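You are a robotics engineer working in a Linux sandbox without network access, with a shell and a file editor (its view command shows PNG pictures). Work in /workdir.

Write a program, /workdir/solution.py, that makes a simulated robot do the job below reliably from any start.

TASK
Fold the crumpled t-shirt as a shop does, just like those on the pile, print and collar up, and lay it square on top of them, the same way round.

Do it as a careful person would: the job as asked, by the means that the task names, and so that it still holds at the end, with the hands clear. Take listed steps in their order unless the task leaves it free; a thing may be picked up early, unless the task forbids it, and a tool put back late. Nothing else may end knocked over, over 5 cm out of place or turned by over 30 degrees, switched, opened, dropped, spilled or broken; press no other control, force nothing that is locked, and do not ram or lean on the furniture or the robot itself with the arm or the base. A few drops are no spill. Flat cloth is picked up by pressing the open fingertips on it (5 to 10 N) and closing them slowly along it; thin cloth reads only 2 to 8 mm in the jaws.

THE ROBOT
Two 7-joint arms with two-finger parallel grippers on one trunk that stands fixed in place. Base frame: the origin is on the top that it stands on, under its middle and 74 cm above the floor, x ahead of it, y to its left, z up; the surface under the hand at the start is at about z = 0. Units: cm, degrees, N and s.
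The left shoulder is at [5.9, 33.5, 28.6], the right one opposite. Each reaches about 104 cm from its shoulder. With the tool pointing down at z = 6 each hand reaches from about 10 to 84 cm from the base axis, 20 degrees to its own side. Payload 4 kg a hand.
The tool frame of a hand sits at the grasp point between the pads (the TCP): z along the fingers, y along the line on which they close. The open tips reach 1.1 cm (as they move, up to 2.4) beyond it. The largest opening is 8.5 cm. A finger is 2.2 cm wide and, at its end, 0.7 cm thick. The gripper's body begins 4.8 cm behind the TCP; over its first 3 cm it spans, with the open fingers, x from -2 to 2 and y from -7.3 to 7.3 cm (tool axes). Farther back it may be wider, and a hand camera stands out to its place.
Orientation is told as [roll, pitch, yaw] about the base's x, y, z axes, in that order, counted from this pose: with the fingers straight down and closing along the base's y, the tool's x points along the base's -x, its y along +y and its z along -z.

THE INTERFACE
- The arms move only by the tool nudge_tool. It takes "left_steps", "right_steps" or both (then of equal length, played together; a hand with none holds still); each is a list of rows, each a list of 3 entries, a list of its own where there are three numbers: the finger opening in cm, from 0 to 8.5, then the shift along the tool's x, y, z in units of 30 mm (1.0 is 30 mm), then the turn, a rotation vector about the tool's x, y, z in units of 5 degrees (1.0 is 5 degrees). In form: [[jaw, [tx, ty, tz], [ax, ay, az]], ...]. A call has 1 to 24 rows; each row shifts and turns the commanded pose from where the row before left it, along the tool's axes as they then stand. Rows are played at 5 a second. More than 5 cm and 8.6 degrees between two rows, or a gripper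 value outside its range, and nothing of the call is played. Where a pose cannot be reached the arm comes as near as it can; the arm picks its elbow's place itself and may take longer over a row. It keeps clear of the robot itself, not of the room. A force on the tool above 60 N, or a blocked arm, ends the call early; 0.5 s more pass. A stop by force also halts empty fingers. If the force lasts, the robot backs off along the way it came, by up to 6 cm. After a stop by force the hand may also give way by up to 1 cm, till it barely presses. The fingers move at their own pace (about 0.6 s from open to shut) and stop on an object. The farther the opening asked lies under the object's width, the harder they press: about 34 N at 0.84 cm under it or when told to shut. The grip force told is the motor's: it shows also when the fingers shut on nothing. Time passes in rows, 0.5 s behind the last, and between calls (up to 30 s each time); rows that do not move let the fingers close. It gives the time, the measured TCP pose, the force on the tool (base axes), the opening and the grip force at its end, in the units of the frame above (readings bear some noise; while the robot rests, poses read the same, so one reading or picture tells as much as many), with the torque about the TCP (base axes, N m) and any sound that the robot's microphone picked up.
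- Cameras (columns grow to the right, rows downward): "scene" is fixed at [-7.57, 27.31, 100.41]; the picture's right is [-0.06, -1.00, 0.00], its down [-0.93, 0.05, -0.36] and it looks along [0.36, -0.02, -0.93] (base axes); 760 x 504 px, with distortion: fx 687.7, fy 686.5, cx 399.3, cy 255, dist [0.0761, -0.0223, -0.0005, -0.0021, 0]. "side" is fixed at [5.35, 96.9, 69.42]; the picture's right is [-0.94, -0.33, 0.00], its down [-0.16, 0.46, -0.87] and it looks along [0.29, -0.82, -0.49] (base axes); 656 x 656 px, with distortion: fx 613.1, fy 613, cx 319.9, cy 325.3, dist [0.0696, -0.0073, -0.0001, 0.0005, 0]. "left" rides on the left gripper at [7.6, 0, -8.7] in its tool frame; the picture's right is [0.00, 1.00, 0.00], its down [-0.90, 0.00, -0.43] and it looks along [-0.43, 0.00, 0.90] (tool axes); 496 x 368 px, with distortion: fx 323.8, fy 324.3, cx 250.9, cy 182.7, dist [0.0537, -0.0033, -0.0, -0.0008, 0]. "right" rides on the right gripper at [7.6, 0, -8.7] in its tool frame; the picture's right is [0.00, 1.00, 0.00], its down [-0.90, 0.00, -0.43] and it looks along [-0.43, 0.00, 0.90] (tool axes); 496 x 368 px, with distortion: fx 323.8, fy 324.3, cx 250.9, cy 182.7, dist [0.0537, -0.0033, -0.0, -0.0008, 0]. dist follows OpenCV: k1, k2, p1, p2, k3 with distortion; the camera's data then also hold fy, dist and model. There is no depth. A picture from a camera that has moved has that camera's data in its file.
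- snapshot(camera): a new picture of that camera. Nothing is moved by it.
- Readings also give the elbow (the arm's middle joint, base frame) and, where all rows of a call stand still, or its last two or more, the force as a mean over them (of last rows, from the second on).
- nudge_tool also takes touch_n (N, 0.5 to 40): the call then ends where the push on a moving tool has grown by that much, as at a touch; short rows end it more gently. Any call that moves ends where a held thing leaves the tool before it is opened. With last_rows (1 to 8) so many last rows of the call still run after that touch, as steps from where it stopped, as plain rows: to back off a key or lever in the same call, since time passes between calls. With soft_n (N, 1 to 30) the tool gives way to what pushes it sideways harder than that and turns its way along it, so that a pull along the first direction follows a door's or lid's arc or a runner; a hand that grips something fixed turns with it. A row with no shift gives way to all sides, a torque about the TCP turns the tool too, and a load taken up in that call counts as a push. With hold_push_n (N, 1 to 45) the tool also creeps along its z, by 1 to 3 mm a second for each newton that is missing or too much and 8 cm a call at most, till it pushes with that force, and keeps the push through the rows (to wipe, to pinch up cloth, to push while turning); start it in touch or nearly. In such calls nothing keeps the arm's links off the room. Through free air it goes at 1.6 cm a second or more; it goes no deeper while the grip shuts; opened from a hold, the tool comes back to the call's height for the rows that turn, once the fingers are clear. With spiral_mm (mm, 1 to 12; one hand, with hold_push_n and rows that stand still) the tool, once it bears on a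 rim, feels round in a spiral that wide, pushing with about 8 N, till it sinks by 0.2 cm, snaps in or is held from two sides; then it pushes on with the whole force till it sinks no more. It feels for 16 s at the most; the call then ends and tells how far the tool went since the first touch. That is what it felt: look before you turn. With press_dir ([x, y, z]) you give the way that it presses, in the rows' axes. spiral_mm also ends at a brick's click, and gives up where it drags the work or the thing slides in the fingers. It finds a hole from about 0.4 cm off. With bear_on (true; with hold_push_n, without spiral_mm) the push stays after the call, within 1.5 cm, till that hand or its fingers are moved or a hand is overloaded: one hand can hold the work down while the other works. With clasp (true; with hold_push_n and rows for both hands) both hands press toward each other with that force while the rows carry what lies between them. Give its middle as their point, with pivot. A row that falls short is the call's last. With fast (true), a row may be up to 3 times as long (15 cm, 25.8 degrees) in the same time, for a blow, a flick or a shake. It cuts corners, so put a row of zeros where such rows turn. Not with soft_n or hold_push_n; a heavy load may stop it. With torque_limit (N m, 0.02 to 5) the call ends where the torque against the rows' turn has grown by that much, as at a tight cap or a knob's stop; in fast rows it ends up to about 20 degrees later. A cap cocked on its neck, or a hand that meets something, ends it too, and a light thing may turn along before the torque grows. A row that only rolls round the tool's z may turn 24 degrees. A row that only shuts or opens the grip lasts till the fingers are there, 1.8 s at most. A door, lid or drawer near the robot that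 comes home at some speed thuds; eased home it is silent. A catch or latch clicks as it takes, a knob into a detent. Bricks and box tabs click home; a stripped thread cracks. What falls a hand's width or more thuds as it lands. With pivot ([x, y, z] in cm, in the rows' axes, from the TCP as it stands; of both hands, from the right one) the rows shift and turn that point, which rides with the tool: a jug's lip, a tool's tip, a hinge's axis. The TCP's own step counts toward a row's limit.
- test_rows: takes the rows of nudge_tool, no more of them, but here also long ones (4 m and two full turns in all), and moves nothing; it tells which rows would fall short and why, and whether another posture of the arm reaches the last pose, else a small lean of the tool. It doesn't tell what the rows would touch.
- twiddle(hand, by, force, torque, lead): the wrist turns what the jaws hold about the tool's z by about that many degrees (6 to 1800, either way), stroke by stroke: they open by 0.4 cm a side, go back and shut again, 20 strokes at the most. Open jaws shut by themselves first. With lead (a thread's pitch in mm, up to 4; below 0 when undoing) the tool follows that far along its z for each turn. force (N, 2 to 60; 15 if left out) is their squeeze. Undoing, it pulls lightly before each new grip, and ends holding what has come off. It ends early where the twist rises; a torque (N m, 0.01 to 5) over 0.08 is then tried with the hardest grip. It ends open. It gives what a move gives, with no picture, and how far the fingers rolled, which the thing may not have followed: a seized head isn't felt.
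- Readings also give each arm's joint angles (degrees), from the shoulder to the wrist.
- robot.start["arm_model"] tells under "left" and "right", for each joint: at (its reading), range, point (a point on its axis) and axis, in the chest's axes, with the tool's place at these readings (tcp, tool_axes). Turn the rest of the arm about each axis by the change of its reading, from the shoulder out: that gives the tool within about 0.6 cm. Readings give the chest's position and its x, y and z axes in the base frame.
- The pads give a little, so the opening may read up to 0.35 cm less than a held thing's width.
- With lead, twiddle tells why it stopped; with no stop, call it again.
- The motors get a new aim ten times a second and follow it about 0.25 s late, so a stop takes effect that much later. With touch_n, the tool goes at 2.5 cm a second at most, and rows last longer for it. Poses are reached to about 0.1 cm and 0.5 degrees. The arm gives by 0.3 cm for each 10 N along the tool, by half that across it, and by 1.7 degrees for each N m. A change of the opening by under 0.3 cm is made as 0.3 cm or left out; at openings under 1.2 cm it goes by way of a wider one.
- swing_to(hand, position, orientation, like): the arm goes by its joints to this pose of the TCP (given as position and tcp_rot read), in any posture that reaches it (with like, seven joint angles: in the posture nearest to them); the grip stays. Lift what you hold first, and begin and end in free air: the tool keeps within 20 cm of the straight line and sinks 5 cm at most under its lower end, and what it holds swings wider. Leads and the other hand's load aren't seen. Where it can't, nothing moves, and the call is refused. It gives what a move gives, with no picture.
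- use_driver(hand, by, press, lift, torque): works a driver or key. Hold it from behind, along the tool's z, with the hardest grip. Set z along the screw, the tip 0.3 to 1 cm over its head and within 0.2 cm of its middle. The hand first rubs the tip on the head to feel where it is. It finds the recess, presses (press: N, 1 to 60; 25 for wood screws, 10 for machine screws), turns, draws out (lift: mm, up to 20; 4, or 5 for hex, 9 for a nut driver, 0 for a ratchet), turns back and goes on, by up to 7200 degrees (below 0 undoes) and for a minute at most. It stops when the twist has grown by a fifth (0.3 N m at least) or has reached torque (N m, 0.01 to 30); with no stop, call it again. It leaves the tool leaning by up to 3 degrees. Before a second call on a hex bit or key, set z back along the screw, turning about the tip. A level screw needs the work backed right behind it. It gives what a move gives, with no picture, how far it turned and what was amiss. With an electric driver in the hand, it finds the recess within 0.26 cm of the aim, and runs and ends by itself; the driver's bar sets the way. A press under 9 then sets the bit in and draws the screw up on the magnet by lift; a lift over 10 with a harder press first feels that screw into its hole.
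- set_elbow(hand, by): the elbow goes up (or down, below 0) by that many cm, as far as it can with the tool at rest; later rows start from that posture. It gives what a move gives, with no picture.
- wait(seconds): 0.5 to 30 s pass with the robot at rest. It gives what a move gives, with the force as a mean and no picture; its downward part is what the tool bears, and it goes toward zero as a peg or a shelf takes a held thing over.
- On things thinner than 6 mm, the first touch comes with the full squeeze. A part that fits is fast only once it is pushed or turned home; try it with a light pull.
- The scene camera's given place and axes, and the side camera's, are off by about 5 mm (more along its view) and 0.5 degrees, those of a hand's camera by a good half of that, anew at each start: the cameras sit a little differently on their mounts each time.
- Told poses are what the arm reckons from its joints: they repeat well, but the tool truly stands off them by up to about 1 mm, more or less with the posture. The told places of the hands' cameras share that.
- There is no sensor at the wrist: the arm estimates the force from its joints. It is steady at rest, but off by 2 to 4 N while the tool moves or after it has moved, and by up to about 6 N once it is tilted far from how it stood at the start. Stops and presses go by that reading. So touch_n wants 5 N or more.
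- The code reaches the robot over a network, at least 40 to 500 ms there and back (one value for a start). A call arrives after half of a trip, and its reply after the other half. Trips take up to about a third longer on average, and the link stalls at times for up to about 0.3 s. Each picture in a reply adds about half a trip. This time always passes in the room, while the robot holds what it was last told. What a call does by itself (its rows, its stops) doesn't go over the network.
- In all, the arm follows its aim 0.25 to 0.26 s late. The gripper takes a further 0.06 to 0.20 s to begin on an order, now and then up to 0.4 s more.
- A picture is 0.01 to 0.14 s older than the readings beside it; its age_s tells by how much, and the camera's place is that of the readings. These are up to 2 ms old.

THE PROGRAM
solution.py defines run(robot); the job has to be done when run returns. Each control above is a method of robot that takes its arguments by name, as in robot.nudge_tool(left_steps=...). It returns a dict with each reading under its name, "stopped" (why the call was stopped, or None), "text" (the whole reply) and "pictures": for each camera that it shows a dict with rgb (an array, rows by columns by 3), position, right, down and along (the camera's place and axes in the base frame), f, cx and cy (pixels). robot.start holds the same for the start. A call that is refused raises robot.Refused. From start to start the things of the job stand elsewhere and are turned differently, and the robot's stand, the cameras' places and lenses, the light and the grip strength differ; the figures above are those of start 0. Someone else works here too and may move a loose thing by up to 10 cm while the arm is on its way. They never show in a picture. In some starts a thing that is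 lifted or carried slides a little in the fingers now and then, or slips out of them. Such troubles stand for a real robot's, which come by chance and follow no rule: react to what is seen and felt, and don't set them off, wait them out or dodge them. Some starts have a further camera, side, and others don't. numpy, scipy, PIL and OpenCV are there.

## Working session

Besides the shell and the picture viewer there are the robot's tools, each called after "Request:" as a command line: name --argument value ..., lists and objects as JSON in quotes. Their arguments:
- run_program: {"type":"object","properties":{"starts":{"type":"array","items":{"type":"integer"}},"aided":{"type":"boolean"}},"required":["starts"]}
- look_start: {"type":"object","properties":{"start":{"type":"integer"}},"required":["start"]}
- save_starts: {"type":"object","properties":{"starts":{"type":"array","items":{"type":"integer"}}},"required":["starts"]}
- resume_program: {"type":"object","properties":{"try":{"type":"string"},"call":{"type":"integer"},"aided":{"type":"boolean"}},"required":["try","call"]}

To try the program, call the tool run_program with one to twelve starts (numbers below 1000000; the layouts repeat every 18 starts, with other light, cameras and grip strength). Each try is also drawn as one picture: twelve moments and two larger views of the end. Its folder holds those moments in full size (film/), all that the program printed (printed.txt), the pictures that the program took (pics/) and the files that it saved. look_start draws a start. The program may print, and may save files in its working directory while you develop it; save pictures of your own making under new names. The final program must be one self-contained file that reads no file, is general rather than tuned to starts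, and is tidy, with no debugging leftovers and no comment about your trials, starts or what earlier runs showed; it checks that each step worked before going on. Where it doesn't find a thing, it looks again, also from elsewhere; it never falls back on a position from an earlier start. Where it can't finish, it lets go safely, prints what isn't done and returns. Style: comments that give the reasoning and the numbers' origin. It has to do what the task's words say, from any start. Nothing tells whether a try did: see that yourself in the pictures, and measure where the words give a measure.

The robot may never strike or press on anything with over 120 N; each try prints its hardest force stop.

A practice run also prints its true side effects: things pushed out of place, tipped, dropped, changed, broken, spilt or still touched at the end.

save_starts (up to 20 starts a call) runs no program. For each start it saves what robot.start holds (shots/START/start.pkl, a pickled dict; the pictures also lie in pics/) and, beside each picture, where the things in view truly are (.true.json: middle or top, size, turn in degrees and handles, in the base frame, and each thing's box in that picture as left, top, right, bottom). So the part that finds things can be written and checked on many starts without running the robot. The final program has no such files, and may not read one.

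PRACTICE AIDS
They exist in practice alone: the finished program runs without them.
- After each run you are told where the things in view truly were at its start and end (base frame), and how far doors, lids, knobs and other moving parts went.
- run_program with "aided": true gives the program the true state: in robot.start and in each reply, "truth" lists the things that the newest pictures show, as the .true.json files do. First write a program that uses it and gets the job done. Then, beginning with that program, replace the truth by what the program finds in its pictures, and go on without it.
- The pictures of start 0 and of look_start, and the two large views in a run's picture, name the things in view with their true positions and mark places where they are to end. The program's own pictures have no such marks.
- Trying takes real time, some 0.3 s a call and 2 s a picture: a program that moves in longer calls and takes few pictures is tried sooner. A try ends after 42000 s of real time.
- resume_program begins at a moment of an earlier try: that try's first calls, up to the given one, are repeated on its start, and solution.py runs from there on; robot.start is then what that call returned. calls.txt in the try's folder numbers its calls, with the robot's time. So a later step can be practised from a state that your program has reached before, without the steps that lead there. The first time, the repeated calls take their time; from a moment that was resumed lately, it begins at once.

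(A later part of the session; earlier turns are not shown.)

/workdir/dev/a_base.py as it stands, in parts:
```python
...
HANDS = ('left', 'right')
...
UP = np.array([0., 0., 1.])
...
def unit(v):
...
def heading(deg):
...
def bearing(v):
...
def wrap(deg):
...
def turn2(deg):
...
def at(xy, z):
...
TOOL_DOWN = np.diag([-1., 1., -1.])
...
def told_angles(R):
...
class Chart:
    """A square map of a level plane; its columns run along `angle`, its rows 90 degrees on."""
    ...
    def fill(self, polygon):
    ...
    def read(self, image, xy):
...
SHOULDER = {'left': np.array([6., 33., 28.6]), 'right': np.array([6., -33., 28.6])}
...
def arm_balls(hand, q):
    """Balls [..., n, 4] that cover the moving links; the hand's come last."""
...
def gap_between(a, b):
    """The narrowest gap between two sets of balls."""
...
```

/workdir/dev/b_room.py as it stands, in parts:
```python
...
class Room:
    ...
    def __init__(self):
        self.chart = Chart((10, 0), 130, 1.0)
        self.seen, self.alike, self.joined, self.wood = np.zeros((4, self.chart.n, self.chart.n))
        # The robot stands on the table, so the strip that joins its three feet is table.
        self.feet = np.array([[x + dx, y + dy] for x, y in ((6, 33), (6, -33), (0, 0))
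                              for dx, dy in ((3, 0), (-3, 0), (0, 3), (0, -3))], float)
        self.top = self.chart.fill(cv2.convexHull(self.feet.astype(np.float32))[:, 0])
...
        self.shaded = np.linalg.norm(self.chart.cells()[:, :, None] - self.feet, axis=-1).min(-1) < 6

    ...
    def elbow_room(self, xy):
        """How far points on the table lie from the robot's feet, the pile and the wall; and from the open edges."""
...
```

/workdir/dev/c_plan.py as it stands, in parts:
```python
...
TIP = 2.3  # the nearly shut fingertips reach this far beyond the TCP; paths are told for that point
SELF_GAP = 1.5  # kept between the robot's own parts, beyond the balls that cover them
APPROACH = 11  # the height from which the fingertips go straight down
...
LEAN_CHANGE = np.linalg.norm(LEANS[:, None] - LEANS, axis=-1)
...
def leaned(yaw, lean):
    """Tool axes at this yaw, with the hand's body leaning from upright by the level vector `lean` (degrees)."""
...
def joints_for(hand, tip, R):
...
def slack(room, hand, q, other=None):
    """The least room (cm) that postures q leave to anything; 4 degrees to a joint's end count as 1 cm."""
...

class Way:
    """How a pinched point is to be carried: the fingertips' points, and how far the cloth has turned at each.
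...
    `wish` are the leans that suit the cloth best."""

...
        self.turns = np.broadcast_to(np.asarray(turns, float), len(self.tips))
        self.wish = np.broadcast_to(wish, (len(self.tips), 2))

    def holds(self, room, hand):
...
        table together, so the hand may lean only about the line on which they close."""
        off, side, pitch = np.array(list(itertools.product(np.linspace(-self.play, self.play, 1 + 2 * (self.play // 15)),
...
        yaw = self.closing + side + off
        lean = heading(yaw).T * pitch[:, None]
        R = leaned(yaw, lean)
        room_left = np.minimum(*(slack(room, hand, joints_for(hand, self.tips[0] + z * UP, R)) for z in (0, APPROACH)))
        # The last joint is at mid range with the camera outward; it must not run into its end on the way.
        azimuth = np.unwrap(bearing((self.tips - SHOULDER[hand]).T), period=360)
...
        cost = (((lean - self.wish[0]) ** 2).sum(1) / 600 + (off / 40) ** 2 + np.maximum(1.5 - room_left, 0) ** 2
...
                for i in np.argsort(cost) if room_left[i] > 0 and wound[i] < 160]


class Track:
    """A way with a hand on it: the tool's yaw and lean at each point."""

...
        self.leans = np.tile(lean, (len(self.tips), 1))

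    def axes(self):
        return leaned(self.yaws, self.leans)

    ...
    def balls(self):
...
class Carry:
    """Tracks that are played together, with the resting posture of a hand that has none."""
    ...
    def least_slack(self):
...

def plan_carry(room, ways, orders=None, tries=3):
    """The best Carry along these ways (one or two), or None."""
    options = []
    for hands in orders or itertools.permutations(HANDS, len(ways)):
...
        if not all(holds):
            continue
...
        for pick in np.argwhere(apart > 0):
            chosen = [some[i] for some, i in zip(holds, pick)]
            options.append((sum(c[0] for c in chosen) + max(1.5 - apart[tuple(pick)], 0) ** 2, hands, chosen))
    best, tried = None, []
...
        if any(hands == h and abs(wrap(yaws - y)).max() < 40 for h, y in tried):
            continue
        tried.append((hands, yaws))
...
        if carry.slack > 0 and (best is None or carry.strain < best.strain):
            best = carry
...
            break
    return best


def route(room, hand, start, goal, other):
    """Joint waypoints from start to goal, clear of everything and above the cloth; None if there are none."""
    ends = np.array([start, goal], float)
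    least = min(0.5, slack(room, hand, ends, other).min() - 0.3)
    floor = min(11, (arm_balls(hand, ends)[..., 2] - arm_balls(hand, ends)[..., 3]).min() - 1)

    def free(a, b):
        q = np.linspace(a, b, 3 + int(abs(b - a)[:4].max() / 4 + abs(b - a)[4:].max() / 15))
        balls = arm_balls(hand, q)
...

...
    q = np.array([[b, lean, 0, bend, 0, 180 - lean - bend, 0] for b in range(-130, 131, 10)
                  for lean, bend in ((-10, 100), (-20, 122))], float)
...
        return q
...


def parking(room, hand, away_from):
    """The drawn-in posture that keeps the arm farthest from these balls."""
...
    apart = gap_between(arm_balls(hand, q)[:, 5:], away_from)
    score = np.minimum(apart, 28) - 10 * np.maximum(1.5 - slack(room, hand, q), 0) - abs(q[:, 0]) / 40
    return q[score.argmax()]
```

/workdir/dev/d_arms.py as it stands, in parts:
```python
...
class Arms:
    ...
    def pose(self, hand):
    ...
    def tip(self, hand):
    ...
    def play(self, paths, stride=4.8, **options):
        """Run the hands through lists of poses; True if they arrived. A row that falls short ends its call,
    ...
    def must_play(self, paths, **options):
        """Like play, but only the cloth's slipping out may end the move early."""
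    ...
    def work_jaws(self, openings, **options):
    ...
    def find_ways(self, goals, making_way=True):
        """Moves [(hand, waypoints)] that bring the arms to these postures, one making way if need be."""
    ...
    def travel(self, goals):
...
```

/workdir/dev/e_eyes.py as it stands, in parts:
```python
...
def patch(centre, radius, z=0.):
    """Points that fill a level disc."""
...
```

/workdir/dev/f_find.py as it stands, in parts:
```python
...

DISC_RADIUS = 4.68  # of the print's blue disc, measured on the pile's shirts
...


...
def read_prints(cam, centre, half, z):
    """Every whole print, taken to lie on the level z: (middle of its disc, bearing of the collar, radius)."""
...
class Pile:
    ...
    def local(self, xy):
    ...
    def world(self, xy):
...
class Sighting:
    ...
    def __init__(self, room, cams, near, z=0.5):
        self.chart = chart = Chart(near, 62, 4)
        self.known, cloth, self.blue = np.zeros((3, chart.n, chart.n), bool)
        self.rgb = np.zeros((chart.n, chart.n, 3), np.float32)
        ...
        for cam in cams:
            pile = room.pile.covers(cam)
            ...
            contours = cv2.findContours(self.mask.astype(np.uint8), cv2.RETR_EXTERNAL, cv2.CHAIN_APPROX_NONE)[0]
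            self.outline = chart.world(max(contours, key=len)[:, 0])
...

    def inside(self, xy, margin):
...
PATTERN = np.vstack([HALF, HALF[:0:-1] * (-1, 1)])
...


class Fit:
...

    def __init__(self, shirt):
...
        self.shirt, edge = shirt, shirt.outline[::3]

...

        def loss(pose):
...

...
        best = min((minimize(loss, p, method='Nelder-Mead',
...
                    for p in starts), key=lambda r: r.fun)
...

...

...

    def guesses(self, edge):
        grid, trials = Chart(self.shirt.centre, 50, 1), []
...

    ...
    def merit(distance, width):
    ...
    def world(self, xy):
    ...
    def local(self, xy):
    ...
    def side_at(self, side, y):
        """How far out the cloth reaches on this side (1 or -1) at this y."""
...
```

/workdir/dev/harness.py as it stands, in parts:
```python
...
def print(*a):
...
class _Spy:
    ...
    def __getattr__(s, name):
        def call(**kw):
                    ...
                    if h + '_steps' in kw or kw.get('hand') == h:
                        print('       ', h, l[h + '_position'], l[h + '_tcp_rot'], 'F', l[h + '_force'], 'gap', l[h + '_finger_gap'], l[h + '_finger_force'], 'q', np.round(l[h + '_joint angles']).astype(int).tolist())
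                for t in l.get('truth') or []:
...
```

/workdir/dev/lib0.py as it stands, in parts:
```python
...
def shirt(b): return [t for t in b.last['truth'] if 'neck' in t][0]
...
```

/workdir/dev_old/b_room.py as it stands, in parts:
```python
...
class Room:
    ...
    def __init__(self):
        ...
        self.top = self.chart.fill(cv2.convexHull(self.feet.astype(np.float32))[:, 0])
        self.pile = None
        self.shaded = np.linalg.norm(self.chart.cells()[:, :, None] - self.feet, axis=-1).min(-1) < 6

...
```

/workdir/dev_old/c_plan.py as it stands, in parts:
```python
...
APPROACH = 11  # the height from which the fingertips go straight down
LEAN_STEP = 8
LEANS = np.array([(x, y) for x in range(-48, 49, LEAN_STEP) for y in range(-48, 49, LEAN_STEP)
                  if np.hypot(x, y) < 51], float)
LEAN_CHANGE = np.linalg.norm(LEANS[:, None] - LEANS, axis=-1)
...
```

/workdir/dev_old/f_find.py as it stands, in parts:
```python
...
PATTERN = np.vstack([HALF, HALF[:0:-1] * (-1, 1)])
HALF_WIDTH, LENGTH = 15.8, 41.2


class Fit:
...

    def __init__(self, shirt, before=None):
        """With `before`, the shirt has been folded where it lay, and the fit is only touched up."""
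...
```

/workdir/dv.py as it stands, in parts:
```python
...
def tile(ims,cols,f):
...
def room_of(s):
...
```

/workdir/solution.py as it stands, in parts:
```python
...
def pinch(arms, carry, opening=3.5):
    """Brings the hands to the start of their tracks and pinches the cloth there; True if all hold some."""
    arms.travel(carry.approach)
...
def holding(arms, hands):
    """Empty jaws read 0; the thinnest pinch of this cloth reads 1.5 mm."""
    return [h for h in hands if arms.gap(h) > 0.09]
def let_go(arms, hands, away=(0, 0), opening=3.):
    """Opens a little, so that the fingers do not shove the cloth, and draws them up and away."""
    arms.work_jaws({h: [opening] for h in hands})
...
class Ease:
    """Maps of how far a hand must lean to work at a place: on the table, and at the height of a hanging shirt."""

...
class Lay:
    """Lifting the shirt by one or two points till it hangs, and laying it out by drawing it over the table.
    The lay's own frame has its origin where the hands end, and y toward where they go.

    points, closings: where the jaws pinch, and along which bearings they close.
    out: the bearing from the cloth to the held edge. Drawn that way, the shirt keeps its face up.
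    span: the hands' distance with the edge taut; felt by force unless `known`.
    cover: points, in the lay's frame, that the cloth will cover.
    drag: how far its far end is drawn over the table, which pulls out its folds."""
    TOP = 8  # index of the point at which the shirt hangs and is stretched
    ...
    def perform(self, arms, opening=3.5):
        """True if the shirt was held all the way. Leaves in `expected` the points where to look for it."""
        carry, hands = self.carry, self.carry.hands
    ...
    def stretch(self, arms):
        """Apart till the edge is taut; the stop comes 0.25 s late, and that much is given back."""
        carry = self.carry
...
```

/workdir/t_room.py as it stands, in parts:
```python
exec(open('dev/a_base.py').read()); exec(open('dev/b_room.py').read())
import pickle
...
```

```bash
cd /workdir && cp -r dev dev_old && python3 - <<'E'
import re
p='dev/c_plan.py'; s=open(p).read()
s=s.replace('''LEAN_STEP = 8
LEANS = np.array([(x, y) for x in range(-48, 49, LEAN_STEP) for y in range(-48, 49, LEAN_STEP)
                  if np.hypot(x, y) < 51], float)''','''LEAN_STEP = 9
LEANS = np.array([(x, y) for x in range(-63, 64, LEAN_STEP) for y in range(-63, 64, LEAN_STEP)
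                  if np.hypot(x, y) < 68], float)''')
a=s.index('class Way:'); b=s.index('    def axes(self):')
s=s[:a]+'''class Way:
    """How a pinched point is to be carried: the fingertips' points, and how far the cloth has turned at each.
    The jaws close along the bearing `closing`, give or take `play`, and may then twist the cloth by `give`;
    `wish` are the leans that suit the cloth best."""

    def __init__(self, tips, turns, closing, play=30, wish=0., give=35):
        self.tips, self.closing, self.play, self.give = np.asarray(tips, float), closing, play, give
        self.turns = np.broadcast_to(np.asarray(turns, float), len(self.tips))
        self.wish = np.broadcast_to(wish, (len(self.tips), 2))

    def holds(self, room, hand):
        """The ways for this hand to pinch, best first: (cost, yaws, lean). Both fingertips must meet the
        table together, so the hand may lean only about the line on which they close."""
        off, side, pitch = np.array(list(itertools.product(np.linspace(-self.play, self.play, 1 + 2 * (self.play // 15)),
                                                           (90, -90), range(-48, 49, 8)))).T
        yaw = self.closing + side + off
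        lean = heading(yaw).T * pitch[:, None]
        R = leaned(yaw, lean)
        room_left = np.minimum(*(slack(room, hand, joints_for(hand, self.tips[0] + z * UP, R)) for z in (0, APPROACH)))
        # The last joint is at mid range with the camera outward; it must not run into its end on the way.
        azimuth = np.unwrap(bearing((self.tips - SHOULDER[hand]).T), period=360)
        wound = wrap(yaw - azimuth[0] - 180)[:, None] + self.turns - azimuth + azimuth[0]
        twist = np.clip(np.clip(wound, -140, 140) - wound, -self.give, self.give) * np.minimum(np.arange(len(azimuth)) / 3, 1)
        wound = abs(wound + twist).max(1)
        cost = (((lean - self.wish[0]) ** 2).sum(1) / 600 + (off / 40) ** 2 + np.maximum(1.5 - room_left, 0) ** 2
                + (np.maximum(wound - 120, 0) / 30) ** 2 + (abs(twist).max(1) / 30) ** 2)
        return [(cost[i], yaw[i] + self.turns + twist[i], lean[i])
                for i in np.argsort(cost) if room_left[i] > 0 and wound[i] < 160]


class Track:
    """A way with a hand on it: the tool's yaw and lean at each point."""

    def __init__(self, hand, way, yaws, lean):
        self.hand, self.tips, self.wish, self.yaws = hand, way.tips.copy(), way.wish, yaws
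        self.leans = np.tile(lean, (len(self.tips), 1))

'''+s[b:]
a=s.index('def plan_carry('); b=s.index('def route(')
s=s[:a]+'''def plan_carry(room, ways, orders=None, tries=3):
    """The best Carry along these ways (one or two), or None."""
    options = []
    for hands in orders or itertools.permutations(HANDS, len(ways)):
        holds = [way.holds(room, hand)[:18] for hand, way in zip(hands, ways)]
        if not all(holds):
            continue
        apart = np.full([len(some) for some in holds], 9.)
        for height in (0, APPROACH) if len(ways) > 1 else ():
            spread = unit(ways[0].tips[0] - ways[1].tips[0]) * 2 * (height > 0)
            first, second = (np.array([arm_balls(hand, np.nan_to_num(joints_for(
                hand, way.tips[0] + height * UP + sign * spread, leaned(yaws[0], lean)))) for _, yaws, lean in some])
                for hand, way, some, sign in zip(hands, ways, holds, (1, -1)))
            apart = np.minimum(apart, gap_between(first[:, None], second) - SELF_GAP)
        for pick in np.argwhere(apart > 0):
            chosen = [some[i] for some, i in zip(holds, pick)]
            options.append((sum(c[0] for c in chosen) + max(1.5 - apart[tuple(pick)], 0) ** 2, hands, chosen))
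    best, tried = None, []
    for cost, hands, chosen in sorted(options, key=lambda o: o[0]):
        yaws = np.array([c[1][0] for c in chosen])
        if any(hands == h and abs(wrap(yaws - y)).max() < 40 for h, y in tried):
            continue
        tried.append((hands, yaws))
        carry = Carry(room, [Track(h, way, *hold[1:]) for h, way, hold in zip(hands, ways, chosen)])
        carry.strain += cost / 3
        if carry.slack > 0 and (best is None or carry.strain < best.strain):
            best = carry
        if len(tried) >= tries or (best and best.strain < 2):
            break
    return best


'''+s[b:]
a=s.index('def parking(')
s=s[:a]+'''def drawn_in(room, hand, start=None):
    """The postures in which an arm can wait; with `start`, those that the wall does not cut off from there."""
    q = np.array([[b, lean, 0, bend, 0, 180 - lean - bend, 0] for b in range(-130, 131, 10)
                  for lean, bend in ((-10, 100), (-20, 122))], float)
    if start is None:
        return q
    reached = [p for p in q[slack(room, hand, q) > 0.5] if route(room, hand, start, p, None)]
    return np.array(reached) if reached else q


def parking(room, hand, away_from):
    """The drawn-in posture that keeps the arm farthest from these balls."""
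    q = room.waiting[hand]
    apart = gap_between(arm_balls(hand, q)[:, 5:], away_from)
    score = np.minimum(apart, 28) - 10 * np.maximum(1.5 - slack(room, hand, q), 0) - abs(q[:, 0]) / 40
    return q[score.argmax()]
'''
open(p,'w').write(s)

p='dev/b_room.py'; s=open(p).read()
s=s.replace("        self.pile = None\n","        self.pile, self.ease, self.waiting = None, None, {h: drawn_in(self, h) for h in HANDS}\n")
open(p,'w').write(s)

p='dev/f_find.py'; s=open(p).read()
s=s.replace('''            self.outline = chart.world(max(contours, key=len)[:, 0])
''','''            self.outline = chart.world(max(contours, key=len)[:, 0])
            prints = [p for cam in cams for p in read_prints(cam, self.centre, 30, z) if chart.read(self.blue, p[0][None] + RING).mean() > 0.5]
            self.print = prints[0] if prints else None
''')
s=s.replace('''DISC_RADIUS = 4.68  # of the print's blue disc, measured on the pile's shirts
''','''DISC_RADIUS = 4.68  # of the print's blue disc, measured on the pile's shirts
RING = 3.5 * heading(np.arange(0, 360, 20)).T
''')
s=s.replace("HALF_WIDTH, LENGTH = 15.8, 41.2\n","HALF_WIDTH, LENGTH, DISC = 15.8, 41.2, np.array([0, -12.2])\n")
a=s.index('    def __init__(self, shirt, before=None):'); b=s.index('    def guesses(')
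s=s[:a]+'''    def __init__(self, shirt):
        """A print that shows whole holds the pattern, to within about 1 cm and 5 degrees."""
        self.shirt, edge = shirt, shirt.outline[::3]

        def agreement(pose):
            return self.merit(self.sheet.read(self.distance, (edge - pose[:2]) @ turn2(pose[2])), 0.9).mean()

        def loss(pose):
            if not shirt.print:
                return -agreement(pose)
            off = pose[:2] + turn2(pose[2]) @ DISC - shirt.print[0]
            return -agreement(pose) + 0.1 * (off @ off + (wrap(pose[2] + 90 - shirt.print[1]) / 8) ** 2)

        starts = self.guesses(edge) if not shirt.print else \\
            [np.r_[shirt.print[0] - DISC[1] * heading(shirt.print[1]), shirt.print[1] - 90 + a] for a in (-5, 0, 5)]
        best = min((minimize(loss, p, method='Nelder-Mead',
                             options=dict(initial_simplex=p + np.eye(4, 3) * (1, 1, 3), xatol=.05, fatol=2e-4))
                    for p in starts), key=lambda r: r.fun)
        self.agreement = agreement(best.x)
        self.place(best.x[:2], best.x[2] + 90)

    def place(self, neck, collar):
        self.neck, self.collar, self.axes = neck, collar, turn2(collar - 90)
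        self.outline = self.local(self.shirt.outline)

    def square_up(self, sides):
        """Turns the frame about the print till the folds on these sides run along it. Returns how far out each
        fold lies, from the shoulder to the hem."""
        ys = np.arange(-6, -37, -3.)
        for _ in range(3):
            folds = {s: np.array([self.side_at(s, y) for y in ys]) for s in sides}
            collar = self.collar - np.degrees(np.mean([np.polyfit(ys, s * folds[s], 1)[0] for s in sides]))
            self.place(self.shirt.print[0] - DISC[1] * heading(collar), collar)
        return folds

'''+s[b:]
open(p,'w').write(s)
E
cat > dev/g_cloth.py <<'E'


# ---------------------------------------------------------------- handling cloth

CLOSE_ROWS = [1, 1, 1, .75, .5, .25, 0]  # three rows for the press to build up, then the slow closing


def pinch(arms, carry, opening):
    """Brings the hands to the start of their tracks and pinches the cloth there; True if all hold some."""
    arms.travel(carry.approach)
    arms.jaw.update({h: opening for h in carry.hands})
    # Aimed just over the cloth; the press itself finds it.
    arms.must_play({h: [(p + 3 * UP, R), (p, R)] for h, [(p, R)] in carry.paths(0, 1).items()})
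    arms.work_jaws({h: [opening * part for part in CLOSE_ROWS] for h in carry.hands}, hold_push_n=7)
    weak = [h for h in holding(arms, carry.hands) if arms.state[h + '_finger_force'] < 12]
    if weak:
        arms.work_jaws({h: [0.35, 0] for h in weak})
    return holding(arms, carry.hands) == carry.hands


def holding(arms, hands):
    """Empty jaws read 0; the thinnest pinch of this cloth reads 1.5 mm."""
    return [h for h in hands if arms.gap(h) > 0.09]


def let_go(arms, hands, away=(0, 0), opening=2.4):
    """Opens a little, so that the fingers do not shove the cloth, and draws them up and away."""
    arms.work_jaws({h: [opening] for h in hands})
    paths = {}
    for h in hands:
        p, R = arms.pose(h)
        back = -2 * R[:, 2] + at(away, 0)
        paths[h] = [(p + back, R), (p + back + max(4, APPROACH + TIP - 2 - p[2]) * UP, R)]
    arms.play(paths)


def carry_out(arms, carry, toward, opening):
    """Pinches, follows the tracks and lets go; True if the cloth was held all the way."""
    held = pinch(arms, carry, opening)
    if held:
        arms.must_play(carry.paths(1), stride=3)
        held = holding(arms, carry.hands) == carry.hands
    let_go(arms, carry.hands, held * heading(toward))
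    return held


def set_down(arms, hand):
    """After a slip: the hand that still holds the shirt lowers it alone, well inside the table."""
    room, (p, R), tip = arms.room, arms.pose(hand), arms.tip(hand)
    lean = unit(-R[:2, 2]) * np.degrees(np.arccos(min(1, -R[2, 2])))
    yaw = told_angles((leaned(0, lean) @ TOOL_DOWN).T @ R)[2]
    places = Chart(tip[:2], 40, 0.25).cells().reshape(-1, 2)
    cost = np.maximum(16 - np.min(room.elbow_room(places), 0), 0) + np.linalg.norm(places - tip[:2], axis=1) / 12
    for place in places[np.argsort(cost + room.ease.low(hand, places))[:40:4]]:
        over = at(place, tip[2])
        tips = np.vstack([np.linspace(tip, over, 4), np.linspace(over, at(place, 5), 5)[1:]])
        carry = Carry(room, [Track(hand, Way(tips, 0, 0), np.full(len(tips), yaw), lean)])
        if carry.slack > 0 and arms.find_ways(carry.rest, making_way=False) is not None:
            arms.travel(carry.rest)
            arms.play(carry.paths(1))
            break
    let_go(arms, [hand])


class Ease:
    """Maps of how far a hand must lean to work at a place: on the table, and at the height of a hanging shirt."""

    def __init__(self, room):
        self.chart, self.maps = Chart((10, 0), 96, 0.25), {}
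        cells = self.chart.cells()
        near = room.elbow_room(cells)[1] > -16
        for hand, z in itertools.product(HANDS, (1, 42)):
            xy = cells[near]
            out, cost = unit(xy - SHOULDER[hand][:2]), np.full(len(xy), 20.)
            for lean, side in itertools.product((0, -15, 15, -30, 30, -45, 45), (60, 180, 300)):
                R = leaned(bearing(out.T) + side, out * lean)
                room_left = slack(room, hand, joints_for(hand, np.c_[xy, np.full(len(xy), z)], R))
                cost = np.minimum(cost, (lean / (25 if z < 9 else 45)) ** 2 + np.maximum(2 - room_left, 0) ** 2)
            self.maps[hand, z] = np.full(near.shape, 20.)
            self.maps[hand, z][near] = cost

    def low(self, hand, xy):
        return self.chart.read(self.maps[hand, 1], np.atleast_2d(xy))

    def high(self, hand, xy):
        return self.chart.read(self.maps[hand, 42], np.atleast_2d(xy))

    def both(self, left, right):
        """For the two hands at once; the left had better be on the left."""
        crossed = abs(wrap(bearing(np.atleast_2d(right - left).T) + 90))
        return self.low('left', left) + self.low('right', right) + (np.maximum(crossed - 70, 0) / 40) ** 2

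    def pair(self, first, second):
        return np.minimum(self.both(first, second), self.both(second, first))


class Lay:
    """Lifting the shirt by one or two points till it hangs, and laying it out by drawing it over the table.
    The lay's own frame has its origin where the hands end, and y toward where they go.

    points, closings: where the jaws pinch, and along which bearings they close.
    out: the bearing from the cloth to the held edge. Drawn that way, the shirt keeps its face up.
    span: the hands' distance with the edge taut; felt by force unless `known`.
    shape: the outline, in the lay's frame, that the cloth will have; its last `spare` cm need no room.
    lean: how far the hands had best lean ahead at the end, to let the pinched pleat lie down."""
    TOP = 8  # index of the point at which the shirt hangs and is stretched
    DRAG = 5  # how far the far end is drawn over the table, which pulls out its folds

    def __init__(self, points, closings, out, span, shape, flips=(False, True), known=False, splay=None,
                 lean=0, play=30, spare=0):
        self.points, self.closings, self.out, self.span = np.array(points), closings, out, span
        self.flips, self.known, self.splay, self.lean, self.play = flips, known, splay, lean, play
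        self.shape = np.minimum(shape, (99, 2))
        self.depth, self.two = -self.shape[:, 1].min(), len(points) == 2
        needed, chart = np.maximum(self.shape, (-99, spare - self.depth)), Chart(self.shape.mean(0), 40, 0.2)
        self.cover = np.vstack([chart.cells()[chart.fill(needed)], needed])
        self.run = self.depth + self.DRAG - spare / 2

    def ways(self, end, toward, flip):
        n, turn = heading(toward), wrap(toward - self.out - 180 * flip)
        middle, edge = self.points.mean(0), self.points[-1] - self.points[0]
        apart = np.linalg.norm(edge)
        height, top = self.depth + 3, end - n * self.run
        over = middle - heading(self.out) * self.depth / 3 + 0.15 * (top - middle)
        loose = (min(apart, self.span) - 1 if self.known else np.clip(apart, 20, 0.75 * self.span)) if self.two else 0
        # Columns: the middle of the held edge, its height, the hands' distance, the part of the turn made.
        keys = np.array([[*middle, 0.5, apart, 0], [*(0.85 * middle + 0.15 * over), 7, 0.7 * apart + 0.3 * loose, 0],
                         [*over, 0.85 * height, loose, 0.15], [*top, height, loose, 1], [*top, height, self.span, 1],
                         [*end, 1.5, self.span, 1]])
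        steps = np.array([0, 1, 4, 7, self.TOP, 14])
        index = np.arange(steps[-1] + 1)
        rows = np.array([np.interp(index, steps, column) for column in keys.T]).T
        along = heading(bearing(edge) + turn * rows[:, 4]).T * rows[:, 3:4] / 2
        wish = np.interp(index, (self.TOP + 1, 13), (0, self.lean))[:, None] * n
        ways = []
        for sign, closing in zip((-1, 1), self.closings):
            turns = turn * rows[:, 4]
            if self.splay:  # a crumpled corner is untwisted till it points out of the cloth
                into = bearing(-n * heading(self.splay)[0] - sign * unit(along[-1]) * heading(self.splay)[1])
                turns = turns + wrap(into - closing - turn) * np.minimum(index / 5, 1)
            ways.append(Way(np.c_[rows[:, :2] + sign * along, rows[:, 2]], turns, closing, self.play, wish))
        return ways

    def placements(self, room, merit):
        """(cost, end, toward, flip, hands), those with the most room and the least turning first."""
        ends = np.array([(x, y) for x in range(-60, 91, 3) for y in range(-90, 91, 3)], float)
        ends = ends[np.min(room.elbow_room(ends), 0) > 1]
        ease, options, line = room.ease, [], bearing(self.points[-1] - self.points[0])
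        far = self.cover[:, 1].min()
        landing = self.cover[self.cover[:, 1] < far + 8] - (0, self.DRAG)
        for toward in room.angle + np.arange(0, 360, 15):
            n, axes = heading(toward), turn2(toward - 90)
            blocked, edge = room.elbow_room(ends[:, None] + self.cover @ axes.T)
            start = room.elbow_room(ends[:, None] + landing @ axes.T)[0]
            cost = 7 * (np.maximum(3 - blocked, 0) ** 2).mean(1) + 2 * (np.maximum(6 - edge, 0) ** 2).mean(1) ** 0.8 \
                + 0.2 * (np.maximum(1 - start, 0) ** 2).mean(1) + (merit(ends, toward) if merit else 0)
            for flip, hands in itertools.product(self.flips, itertools.permutations(HANDS, len(self.points))):
                turn = wrap(toward - self.out - 180 * flip)
                total, half = cost + (turn / 150) ** 2, heading(line + turn) * self.span / 2
                for hand, sign, point in zip(hands, (-1, 1), self.points):
                    total = total + ease.low(hand, ends + sign * half) + ease.low(hand, point) \
                        + ease.high(hand, ends + sign * half - n * self.run)
                if self.two:  # the left hand had better stay on the left all through the turn
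                    crossed = abs(wrap(line + np.linspace(0, turn, 5) + (90 if hands[0] == 'left' else -90)))
                    total = total + ((np.maximum(crossed - 70, 0) / 40) ** 2)[[0, -1]].sum() + 20 * (crossed.max() > 150)
                options += [(total[i], ends[i], toward, flip, hands) for i in np.argsort(total)[:25]]
        return sorted(options, key=lambda o: o[0])

    def plan(self, arms, merit=None, check=None):
        """`merit` adds what comes next to the cost of the placements; `check` does so thoroughly for the few
        that are tried. True if one was found."""
        room, best, tried, checked = arms.room, None, [], 0
        for cost, end, toward, flip, hands in self.placements(room, merit):
            if any((flip, hands) == o[2:] and np.linalg.norm(end - o[0]) + abs(wrap(toward - o[1])) / 3 < 8 for o in tried):
                continue
            if len(tried) >= 45 or checked >= 10 or (best and (cost + 2 > best[0] or checked >= 6)):
                break
            tried.append((end, toward, flip, hands))
            ways = self.ways(end, toward, flip)
            curtain = np.linspace(ways[0].tips, ways[-1].tips, 9)[:, 3:, :2].reshape(-1, 1, 2)
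            if (np.linalg.norm(curtain - [(0, 0), (6, 33), (6, -33)], axis=-1) < (5, 7, 7)).any():
                continue
            carry = plan_carry(room, ways, [hands], tries=2)
            if carry and arms.find_ways(carry.approach) is not None:
                cost += carry.strain / 3 + (check(end, toward) if check else 0)
                checked += 1
                if cost < (best[0] if best else np.inf):
                    best = cost, carry, end, toward, flip
        if best:
            self.cost, self.carry, self.end, self.toward, self.flip = best
        return best is not None

    def perform(self, arms):
        """True if the shirt was held all the way. Leaves in `expected` the points where to look for it."""
        carry, hands = self.carry, self.carry.hands
        self.expected = self.covered(self.points.mean(0), self.out)
        if not pinch(arms, carry, 3.5):
            let_go(arms, hands)
            return False
        for first, end in ((1, self.TOP), (self.TOP, self.TOP + 1), (self.TOP + 1, None)):
            if first == self.TOP and self.two and not self.known:
                self.stretch(arms)
            else:
                arms.must_play(carry.paths(first, end), stride=3.2 if self.known and not end else 4.4)
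            held = holding(arms, hands)
            if len(held) < len(hands):
                if held and end:
                    set_down(arms, held[0])
                else:
                    let_go(arms, hands)
                self.expected = patch(arms.tip((held or hands)[0])[:2], 24)
                return False
        let_go(arms, hands, heading(self.toward))
        self.expected = self.covered(self.end, self.toward)
        return True

    def covered(self, end, toward):
        middle = self.cover.mean(0)
        xy = end + (middle + 1.12 * (np.vstack([self.cover, self.shape]) - middle)) @ turn2(toward - 90).T
        return np.c_[xy, np.zeros(len(xy))]

    def stretch(self, arms):
        """Apart till the edge is taut; the stop comes 0.25 s late, and that much is given back."""
        carry = self.carry
        arms.play(carry.paths(self.TOP, self.TOP + 1), stride=1.5, touch_n=5)
        apart = arms.tip(carry.hands[1]) - arms.tip(carry.hands[0])
        held = np.linalg.norm(apart) - (2 if arms.state['stopped'] else 0)
        note('span %.1f' % held)  #DBG
        for t, sign in zip(carry.tracks, (1, -1)):
            t.tips[self.TOP:] += sign * unit(apart) * (self.span - held) / 2


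def edge_ways(points, out, rows, play=0):
    """Ways for two points of a taut edge. The rows tell x, y and z of its middle and the bearing that it faces;
    the hands lean ahead by 22 degrees at the end, to let the pinched pleat lie down."""
    rows, half = np.array(rows), (points[1] - points[0]) / 2
    index, turns = np.arange(len(rows)), rows[:, 3] - out
    halves = np.array([turn2(t) @ (half + 0.2 * unit(half) * (i > 0)) for i, t in enumerate(turns)])
    wish = np.interp(index, index[[-5, -2]], (0, 22))[:, None] * heading(rows[:, 3]).T
    return [Way(np.c_[rows[:, :2] + sign * halves, rows[:, 2]], turns, out, play, wish) for sign in (-1, 1)]


def straight(start, out, profile):
    return [[*(start + ahead * heading(out)), z, out] for ahead, z in profile]


def tuck_ways(points, out, drag):
    """Folding a flap under: lifted by the fold line and inward, the flap is drawn in; brought down outward,
    the body rolls over it. The flap on the other side stays on the table, whose weight keeps it shut."""
    return edge_ways(points, out, straight(points.mean(0), out, [
        (0, .5), (-1.5, 3), (-5, 7), (-8.5, 11.5), (-12.5, 16), (-9.5, 12.5), (-7 + .3 * drag, 9.5), (-4 + .6 * drag, 6),
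        (-1.5 + .8 * drag, 3.5), (drag - .8, 2), (drag - .8, 1.2)]), play=15)


class Tow:
    """The last fold and the way to the pile. The cloth takes no crease, so the side folds spring open wherever
    they hang free. Two hands therefore hold the fold line only so high that both ends still rest on the table,
    like a tent; they take it round to the pile's collar side and draw it straight up on to the pile, whose edge
    combs the lower half flat."""
    HEIGHT = 13  # twice the pile's height
    ARM = 10  # how far behind the hands the part lies that rests on the table; the tent turns about it
    FOOT = np.array([(x, y) for x in (-9, 0, 9) for y in (ARM, 4, -3.5)])  # the tent's ground plan round that point
    TUCK = [(0, .7), (-1.5, 3.5), (-6, 9), (-11, 14.5), (-5, 14.5), (1, 13.5)]
    CLIMB = [(8, 8), (2, 7), (-4, 5), (-9.2, 2.8), (-9.2, 2)]  # along the pile and above it; the fold ends 2.5 cm ahead

    def __init__(self, points, out):
        self.points, self.out = np.array(points), out
        self.lift = straight(self.points.mean(0), out, self.TUCK)
        self.pivot = np.array(self.lift[-1][:2]) - self.ARM * heading(out)

    def courses(self, room):
        """(cost, rows) of ways to the front of the pile, the best first: clear of things, with little sliding sideways."""
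        pile, found = room.pile, []
        side, final = np.sign(pile.local(self.pivot)[0]), self.out + wrap(pile.collar + 180 - self.out)
        for gap, corner, part, late in itertools.product((13, 11.5, 10), (None, (20, 18), (14, 22)),
                                                         (-0.3, 0, 0.3, 0.6, 1), (1, 0.6)):
            goal = pile.world((0, pile.size[1] / 2 + gap))
            stops = np.array([self.pivot] + ([pile.world((side * corner[0], corner[1]))] if corner else []) + [goal])
            length = np.r_[0, np.cumsum(np.linalg.norm(np.diff(stops, axis=0), axis=1))]
            t, middle = np.linspace(0, 1, 11), self.out + part * (final - self.out)
            done = np.minimum(t / (1 - 0.4 * late), 1) * length[-1]
            pivots = np.array([np.interp(done, length, column) for column in stops.T]).T
            facing = np.interp(t, (0, 0.3, 0.6, 1), (self.out, middle, middle, final))
            blocked, edge = room.elbow_room(np.array([p + self.FOOT @ turn2(a - 90).T for p, a in zip(pivots, facing)]))
            steps = np.diff(pivots, axis=0)
            sliding = (np.linalg.norm(steps, axis=1) * (wrap(bearing(steps.T) - facing[1:]) / 90) ** 2).sum()
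            cost = (np.maximum(1 - blocked, 0) ** 2).sum() / 12 + (np.maximum(1 - edge, 0) ** 2).sum() / 12 \
                + sliding / 12 + length[-1] / 40 + abs(np.diff(facing)).sum() / 90
            found.append((cost, np.c_[pivots + self.ARM * heading(facing).T, np.full(len(t), self.HEIGHT), facing][1:]))
        return sorted(found, key=lambda c: c[0])

    def plan(self, room, tries=3):
        pile, tried = room.pile, []
        for cost, rows in self.courses(room):
            if any(abs(rows - other).max(0) @ (1, 1, 0, 0.2) < 6 for other in tried):
                continue
            tried.append(rows)
            climb = [[*pile.world((0, y)), pile.top + z, rows[-1, 3]] for y, z in self.CLIMB]
            self.carry = plan_carry(room, edge_ways(self.points, self.out, np.vstack([self.lift, rows, climb])), tries=4)
            if self.carry:
                self.cost = cost + self.carry.strain / 3
                return True
            if len(tried) >= tries:
                break
        return False
E
cat > t_tow.py <<'E'
# which strip poses can be towed to the pile directly?
from dv import *
import sys
def note(*a): pass
for s in map(int,sys.argv[1:]):
    room,_=room_of(s); room.waiting={h:drawn_in(room,h) for h in HANDS}; room.ease=E=Ease(room); pile=room.pile; t0=time.time()
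    rows=[[*pile.world((0,y)),z,pile.collar+180] for y,z in [(14.45,.7),(14.45,13)]+[(y,6.2+z) for y,z in Tow.CLIMB]]
    out=[]
    for hands in itertools.permutations(HANDS):
        ways=edge_ways(pile.world([(-6.8,14.45),(6.8,14.45)]),pile.collar+180,rows[1:])
        best=[]
        for a in (90,-90):
          for b in (90,-90):
            c=Carry(room,[Track(h,w,np.full(len(w.tips),pile.collar+y),np.zeros(2)) for h,w,y in zip(hands,[Way(np.vstack([w.tips[:1],w.tips]),0,0,0,np.vstack([w.wish[:1],w.wish])) for w in ways],(a,b))])
            for t in c.tracks: t.leans[0]=t.leans[1]
            best.append((round(float(c.least_slack()),1),a,b,[t.leans[[1,-1]].astype(int).tolist() for t in c.tracks]))
        out.append((hands[0],max(best)))
    print(s,'%.1fs'%(time.time()-t0),max(out,key=lambda o:o[1][0]))
E
sed -i "s/pickle.dump({k:v for k,v in room.__dict__.items() if k!='chart'}/pickle.dump({k:v for k,v in room.__dict__.items() if k not in('chart','waiting')}/" dv.py; python3 t_tow.py $(seq 0 17)
```

```text
Traceback (most recent call last):
  File "/workdir/t_tow.py", line 2, in <module>
    from dv import *
  File "/workdir/dv.py", line 2, in <module>
    for _f in sorted(glob.glob('/workdir/dev/[a-h]_*.py')): exec(open(_f).read())
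                                                            ~~~~^^^^^^^^^^^^^^^^^
  File "<string>", line 255, in <module>
  File "<string>", line 262, in Tow
NameError: name 'ARM' is not defined
```

```bash
cd /workdir && ls -la . dev && wc -l dev/*.py
```

```text
.:
total 248
drwxr-xr-x  9 agent agent  4096 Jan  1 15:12 .
drwxr-xr-x 22 root  root   4096 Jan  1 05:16 ..
-rw-r--r--  1 agent agent   858 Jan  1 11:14 big.py
-rwxr-xr-x  1 agent agent   141 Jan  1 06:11 build.sh
drwxr-xr-x  2 agent agent  4096 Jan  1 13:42 dev
drwxr-xr-x  2 agent agent  4096 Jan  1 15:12 dev_old
-rw-r--r--  1 agent agent  2830 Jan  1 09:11 dry.py
-rw-r--r--  1 agent agent  2707 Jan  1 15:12 dv.py
-rw-r--r--  1 agent agent   905 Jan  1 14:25 endview.py
-rw-r--r--  1 agent agent  1998 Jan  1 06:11 fake.py
-rw-r--r--  1 agent agent   791 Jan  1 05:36 geo.py
-rw-r--r--  1 agent agent  1360 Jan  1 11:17 mkres.py
-rw-r--r--  1 agent agent   521 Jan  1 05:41 mont.py
drwxr-xr-x  2 agent agent  4096 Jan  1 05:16 pics
-rw-r--r--  1 agent agent   535 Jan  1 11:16 pinches.py
-rw-r--r--  1 agent agent  1018 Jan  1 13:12 raw.py
drwxr-xr-x 52 agent agent  4096 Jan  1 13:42 runs
-rw-r--r--  1 agent agent   977 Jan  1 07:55 sheet.py
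drwxr-xr-x 20 agent agent  4096 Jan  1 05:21 shots
-rw-r--r--  1 agent agent  1718 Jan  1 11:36 show.py
-rw-r--r--  1 agent agent 82248 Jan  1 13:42 solution.py
drwxr-xr-x  3 agent agent  4096 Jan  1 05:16 start0
-rw-r--r--  1 agent agent  1522 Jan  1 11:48 t_c1.py
-rw-r--r--  1 agent agent   994 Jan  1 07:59 t_f1.py
-rw-r--r--  1 agent agent   896 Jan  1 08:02 t_j1.py
-rw-r--r--  1 agent agent   903 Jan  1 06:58 t_l1.py
-rw-r--r--  1 agent agent   351 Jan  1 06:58 t_l2.py
-rw-r--r--  1 agent agent   326 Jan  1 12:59 t_lay.py
-rw-r--r--  1 agent agent   679 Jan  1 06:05 t_mask.py
-rw-r--r--  1 agent agent   178 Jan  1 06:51 t_p1.py
-rw-r--r--  1 agent agent  1194 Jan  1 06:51 t_p2.py
-rw-r--r--  1 agent agent   603 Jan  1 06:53 t_p3.py
-rw-r--r--  1 agent agent   921 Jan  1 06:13 t_pile0.py
-rw-r--r--  1 agent agent   954 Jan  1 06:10 t_room.py
-rw-r--r--  1 agent agent  1284 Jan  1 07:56 t_t1.py
-rw-r--r--  1 agent agent  1086 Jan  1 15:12 t_tow.py
-rw-r--r--  1 agent agent   595 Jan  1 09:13 t_w1.py
-rw-r--r--  1 agent agent  1480 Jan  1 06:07 t_wall.py
-rw-r--r--  1 agent agent  1050 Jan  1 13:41 t_y.py
-rw-r--r--  1 agent agent  2203 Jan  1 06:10 tables.pkl
drwxr-xr-x  2 agent agent  4096 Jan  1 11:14 view

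dev:
total 140
drwxr-xr-x 2 agent agent  4096 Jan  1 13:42 .
drwxr-xr-x 9 agent agent  4096 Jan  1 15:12 ..
-rw-r--r-- 1 agent agent  9735 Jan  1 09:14 a_base.py
-rw-r--r-- 1 agent agent  6082 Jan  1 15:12 b_room.py
-rw-r--r-- 1 agent agent 12418 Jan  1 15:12 c_plan.py
-rw-r--r-- 1 agent agent  5679 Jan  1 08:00 d_arms.py
-rw-r--r-- 1 agent agent  3516 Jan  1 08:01 e_eyes.py
-rw-r--r-- 1 agent agent 14929 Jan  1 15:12 f_find.py
-rw-r--r-- 1 agent agent 17720 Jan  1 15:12 g_cloth.py
-rw-r--r-- 1 agent agent  9524 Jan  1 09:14 h_job.py
-rw-r--r-- 1 agent agent  2195 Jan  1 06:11 harness.py
-rw-r--r-- 1 agent agent  3957 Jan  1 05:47 lib0.py
-rw-r--r-- 1 agent agent  1423 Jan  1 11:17 r_state.py
-rw-r--r-- 1 agent agent   806 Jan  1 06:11 x1.py
-rw-r--r-- 1 agent agent  2695 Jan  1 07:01 x2.py
-rw-r--r-- 1 agent agent  1871 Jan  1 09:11 x3.py
-rw-r--r-- 1 agent agent  1578 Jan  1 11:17 y1.py
-rw-r--r-- 1 agent agent  3609 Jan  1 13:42 y2.py
-rw-r--r-- 1 agent agent  1779 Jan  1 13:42 y3.py
  235 dev/a_base.py
  102 dev/b_room.py
  237 dev/c_plan.py
  112 dev/d_arms.py
   64 dev/e_eyes.py
  282 dev/f_find.py
  305 dev/g_cloth.py
  194 dev/h_job.py
   39 dev/harness.py
   69 dev/lib0.py
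   22 dev/r_state.py
   11 dev/x1.py
   36 dev/x2.py
   34 dev/x3.py
   24 dev/y1.py
   45 dev/y2.py
   25 dev/y3.py
 1836 total
```

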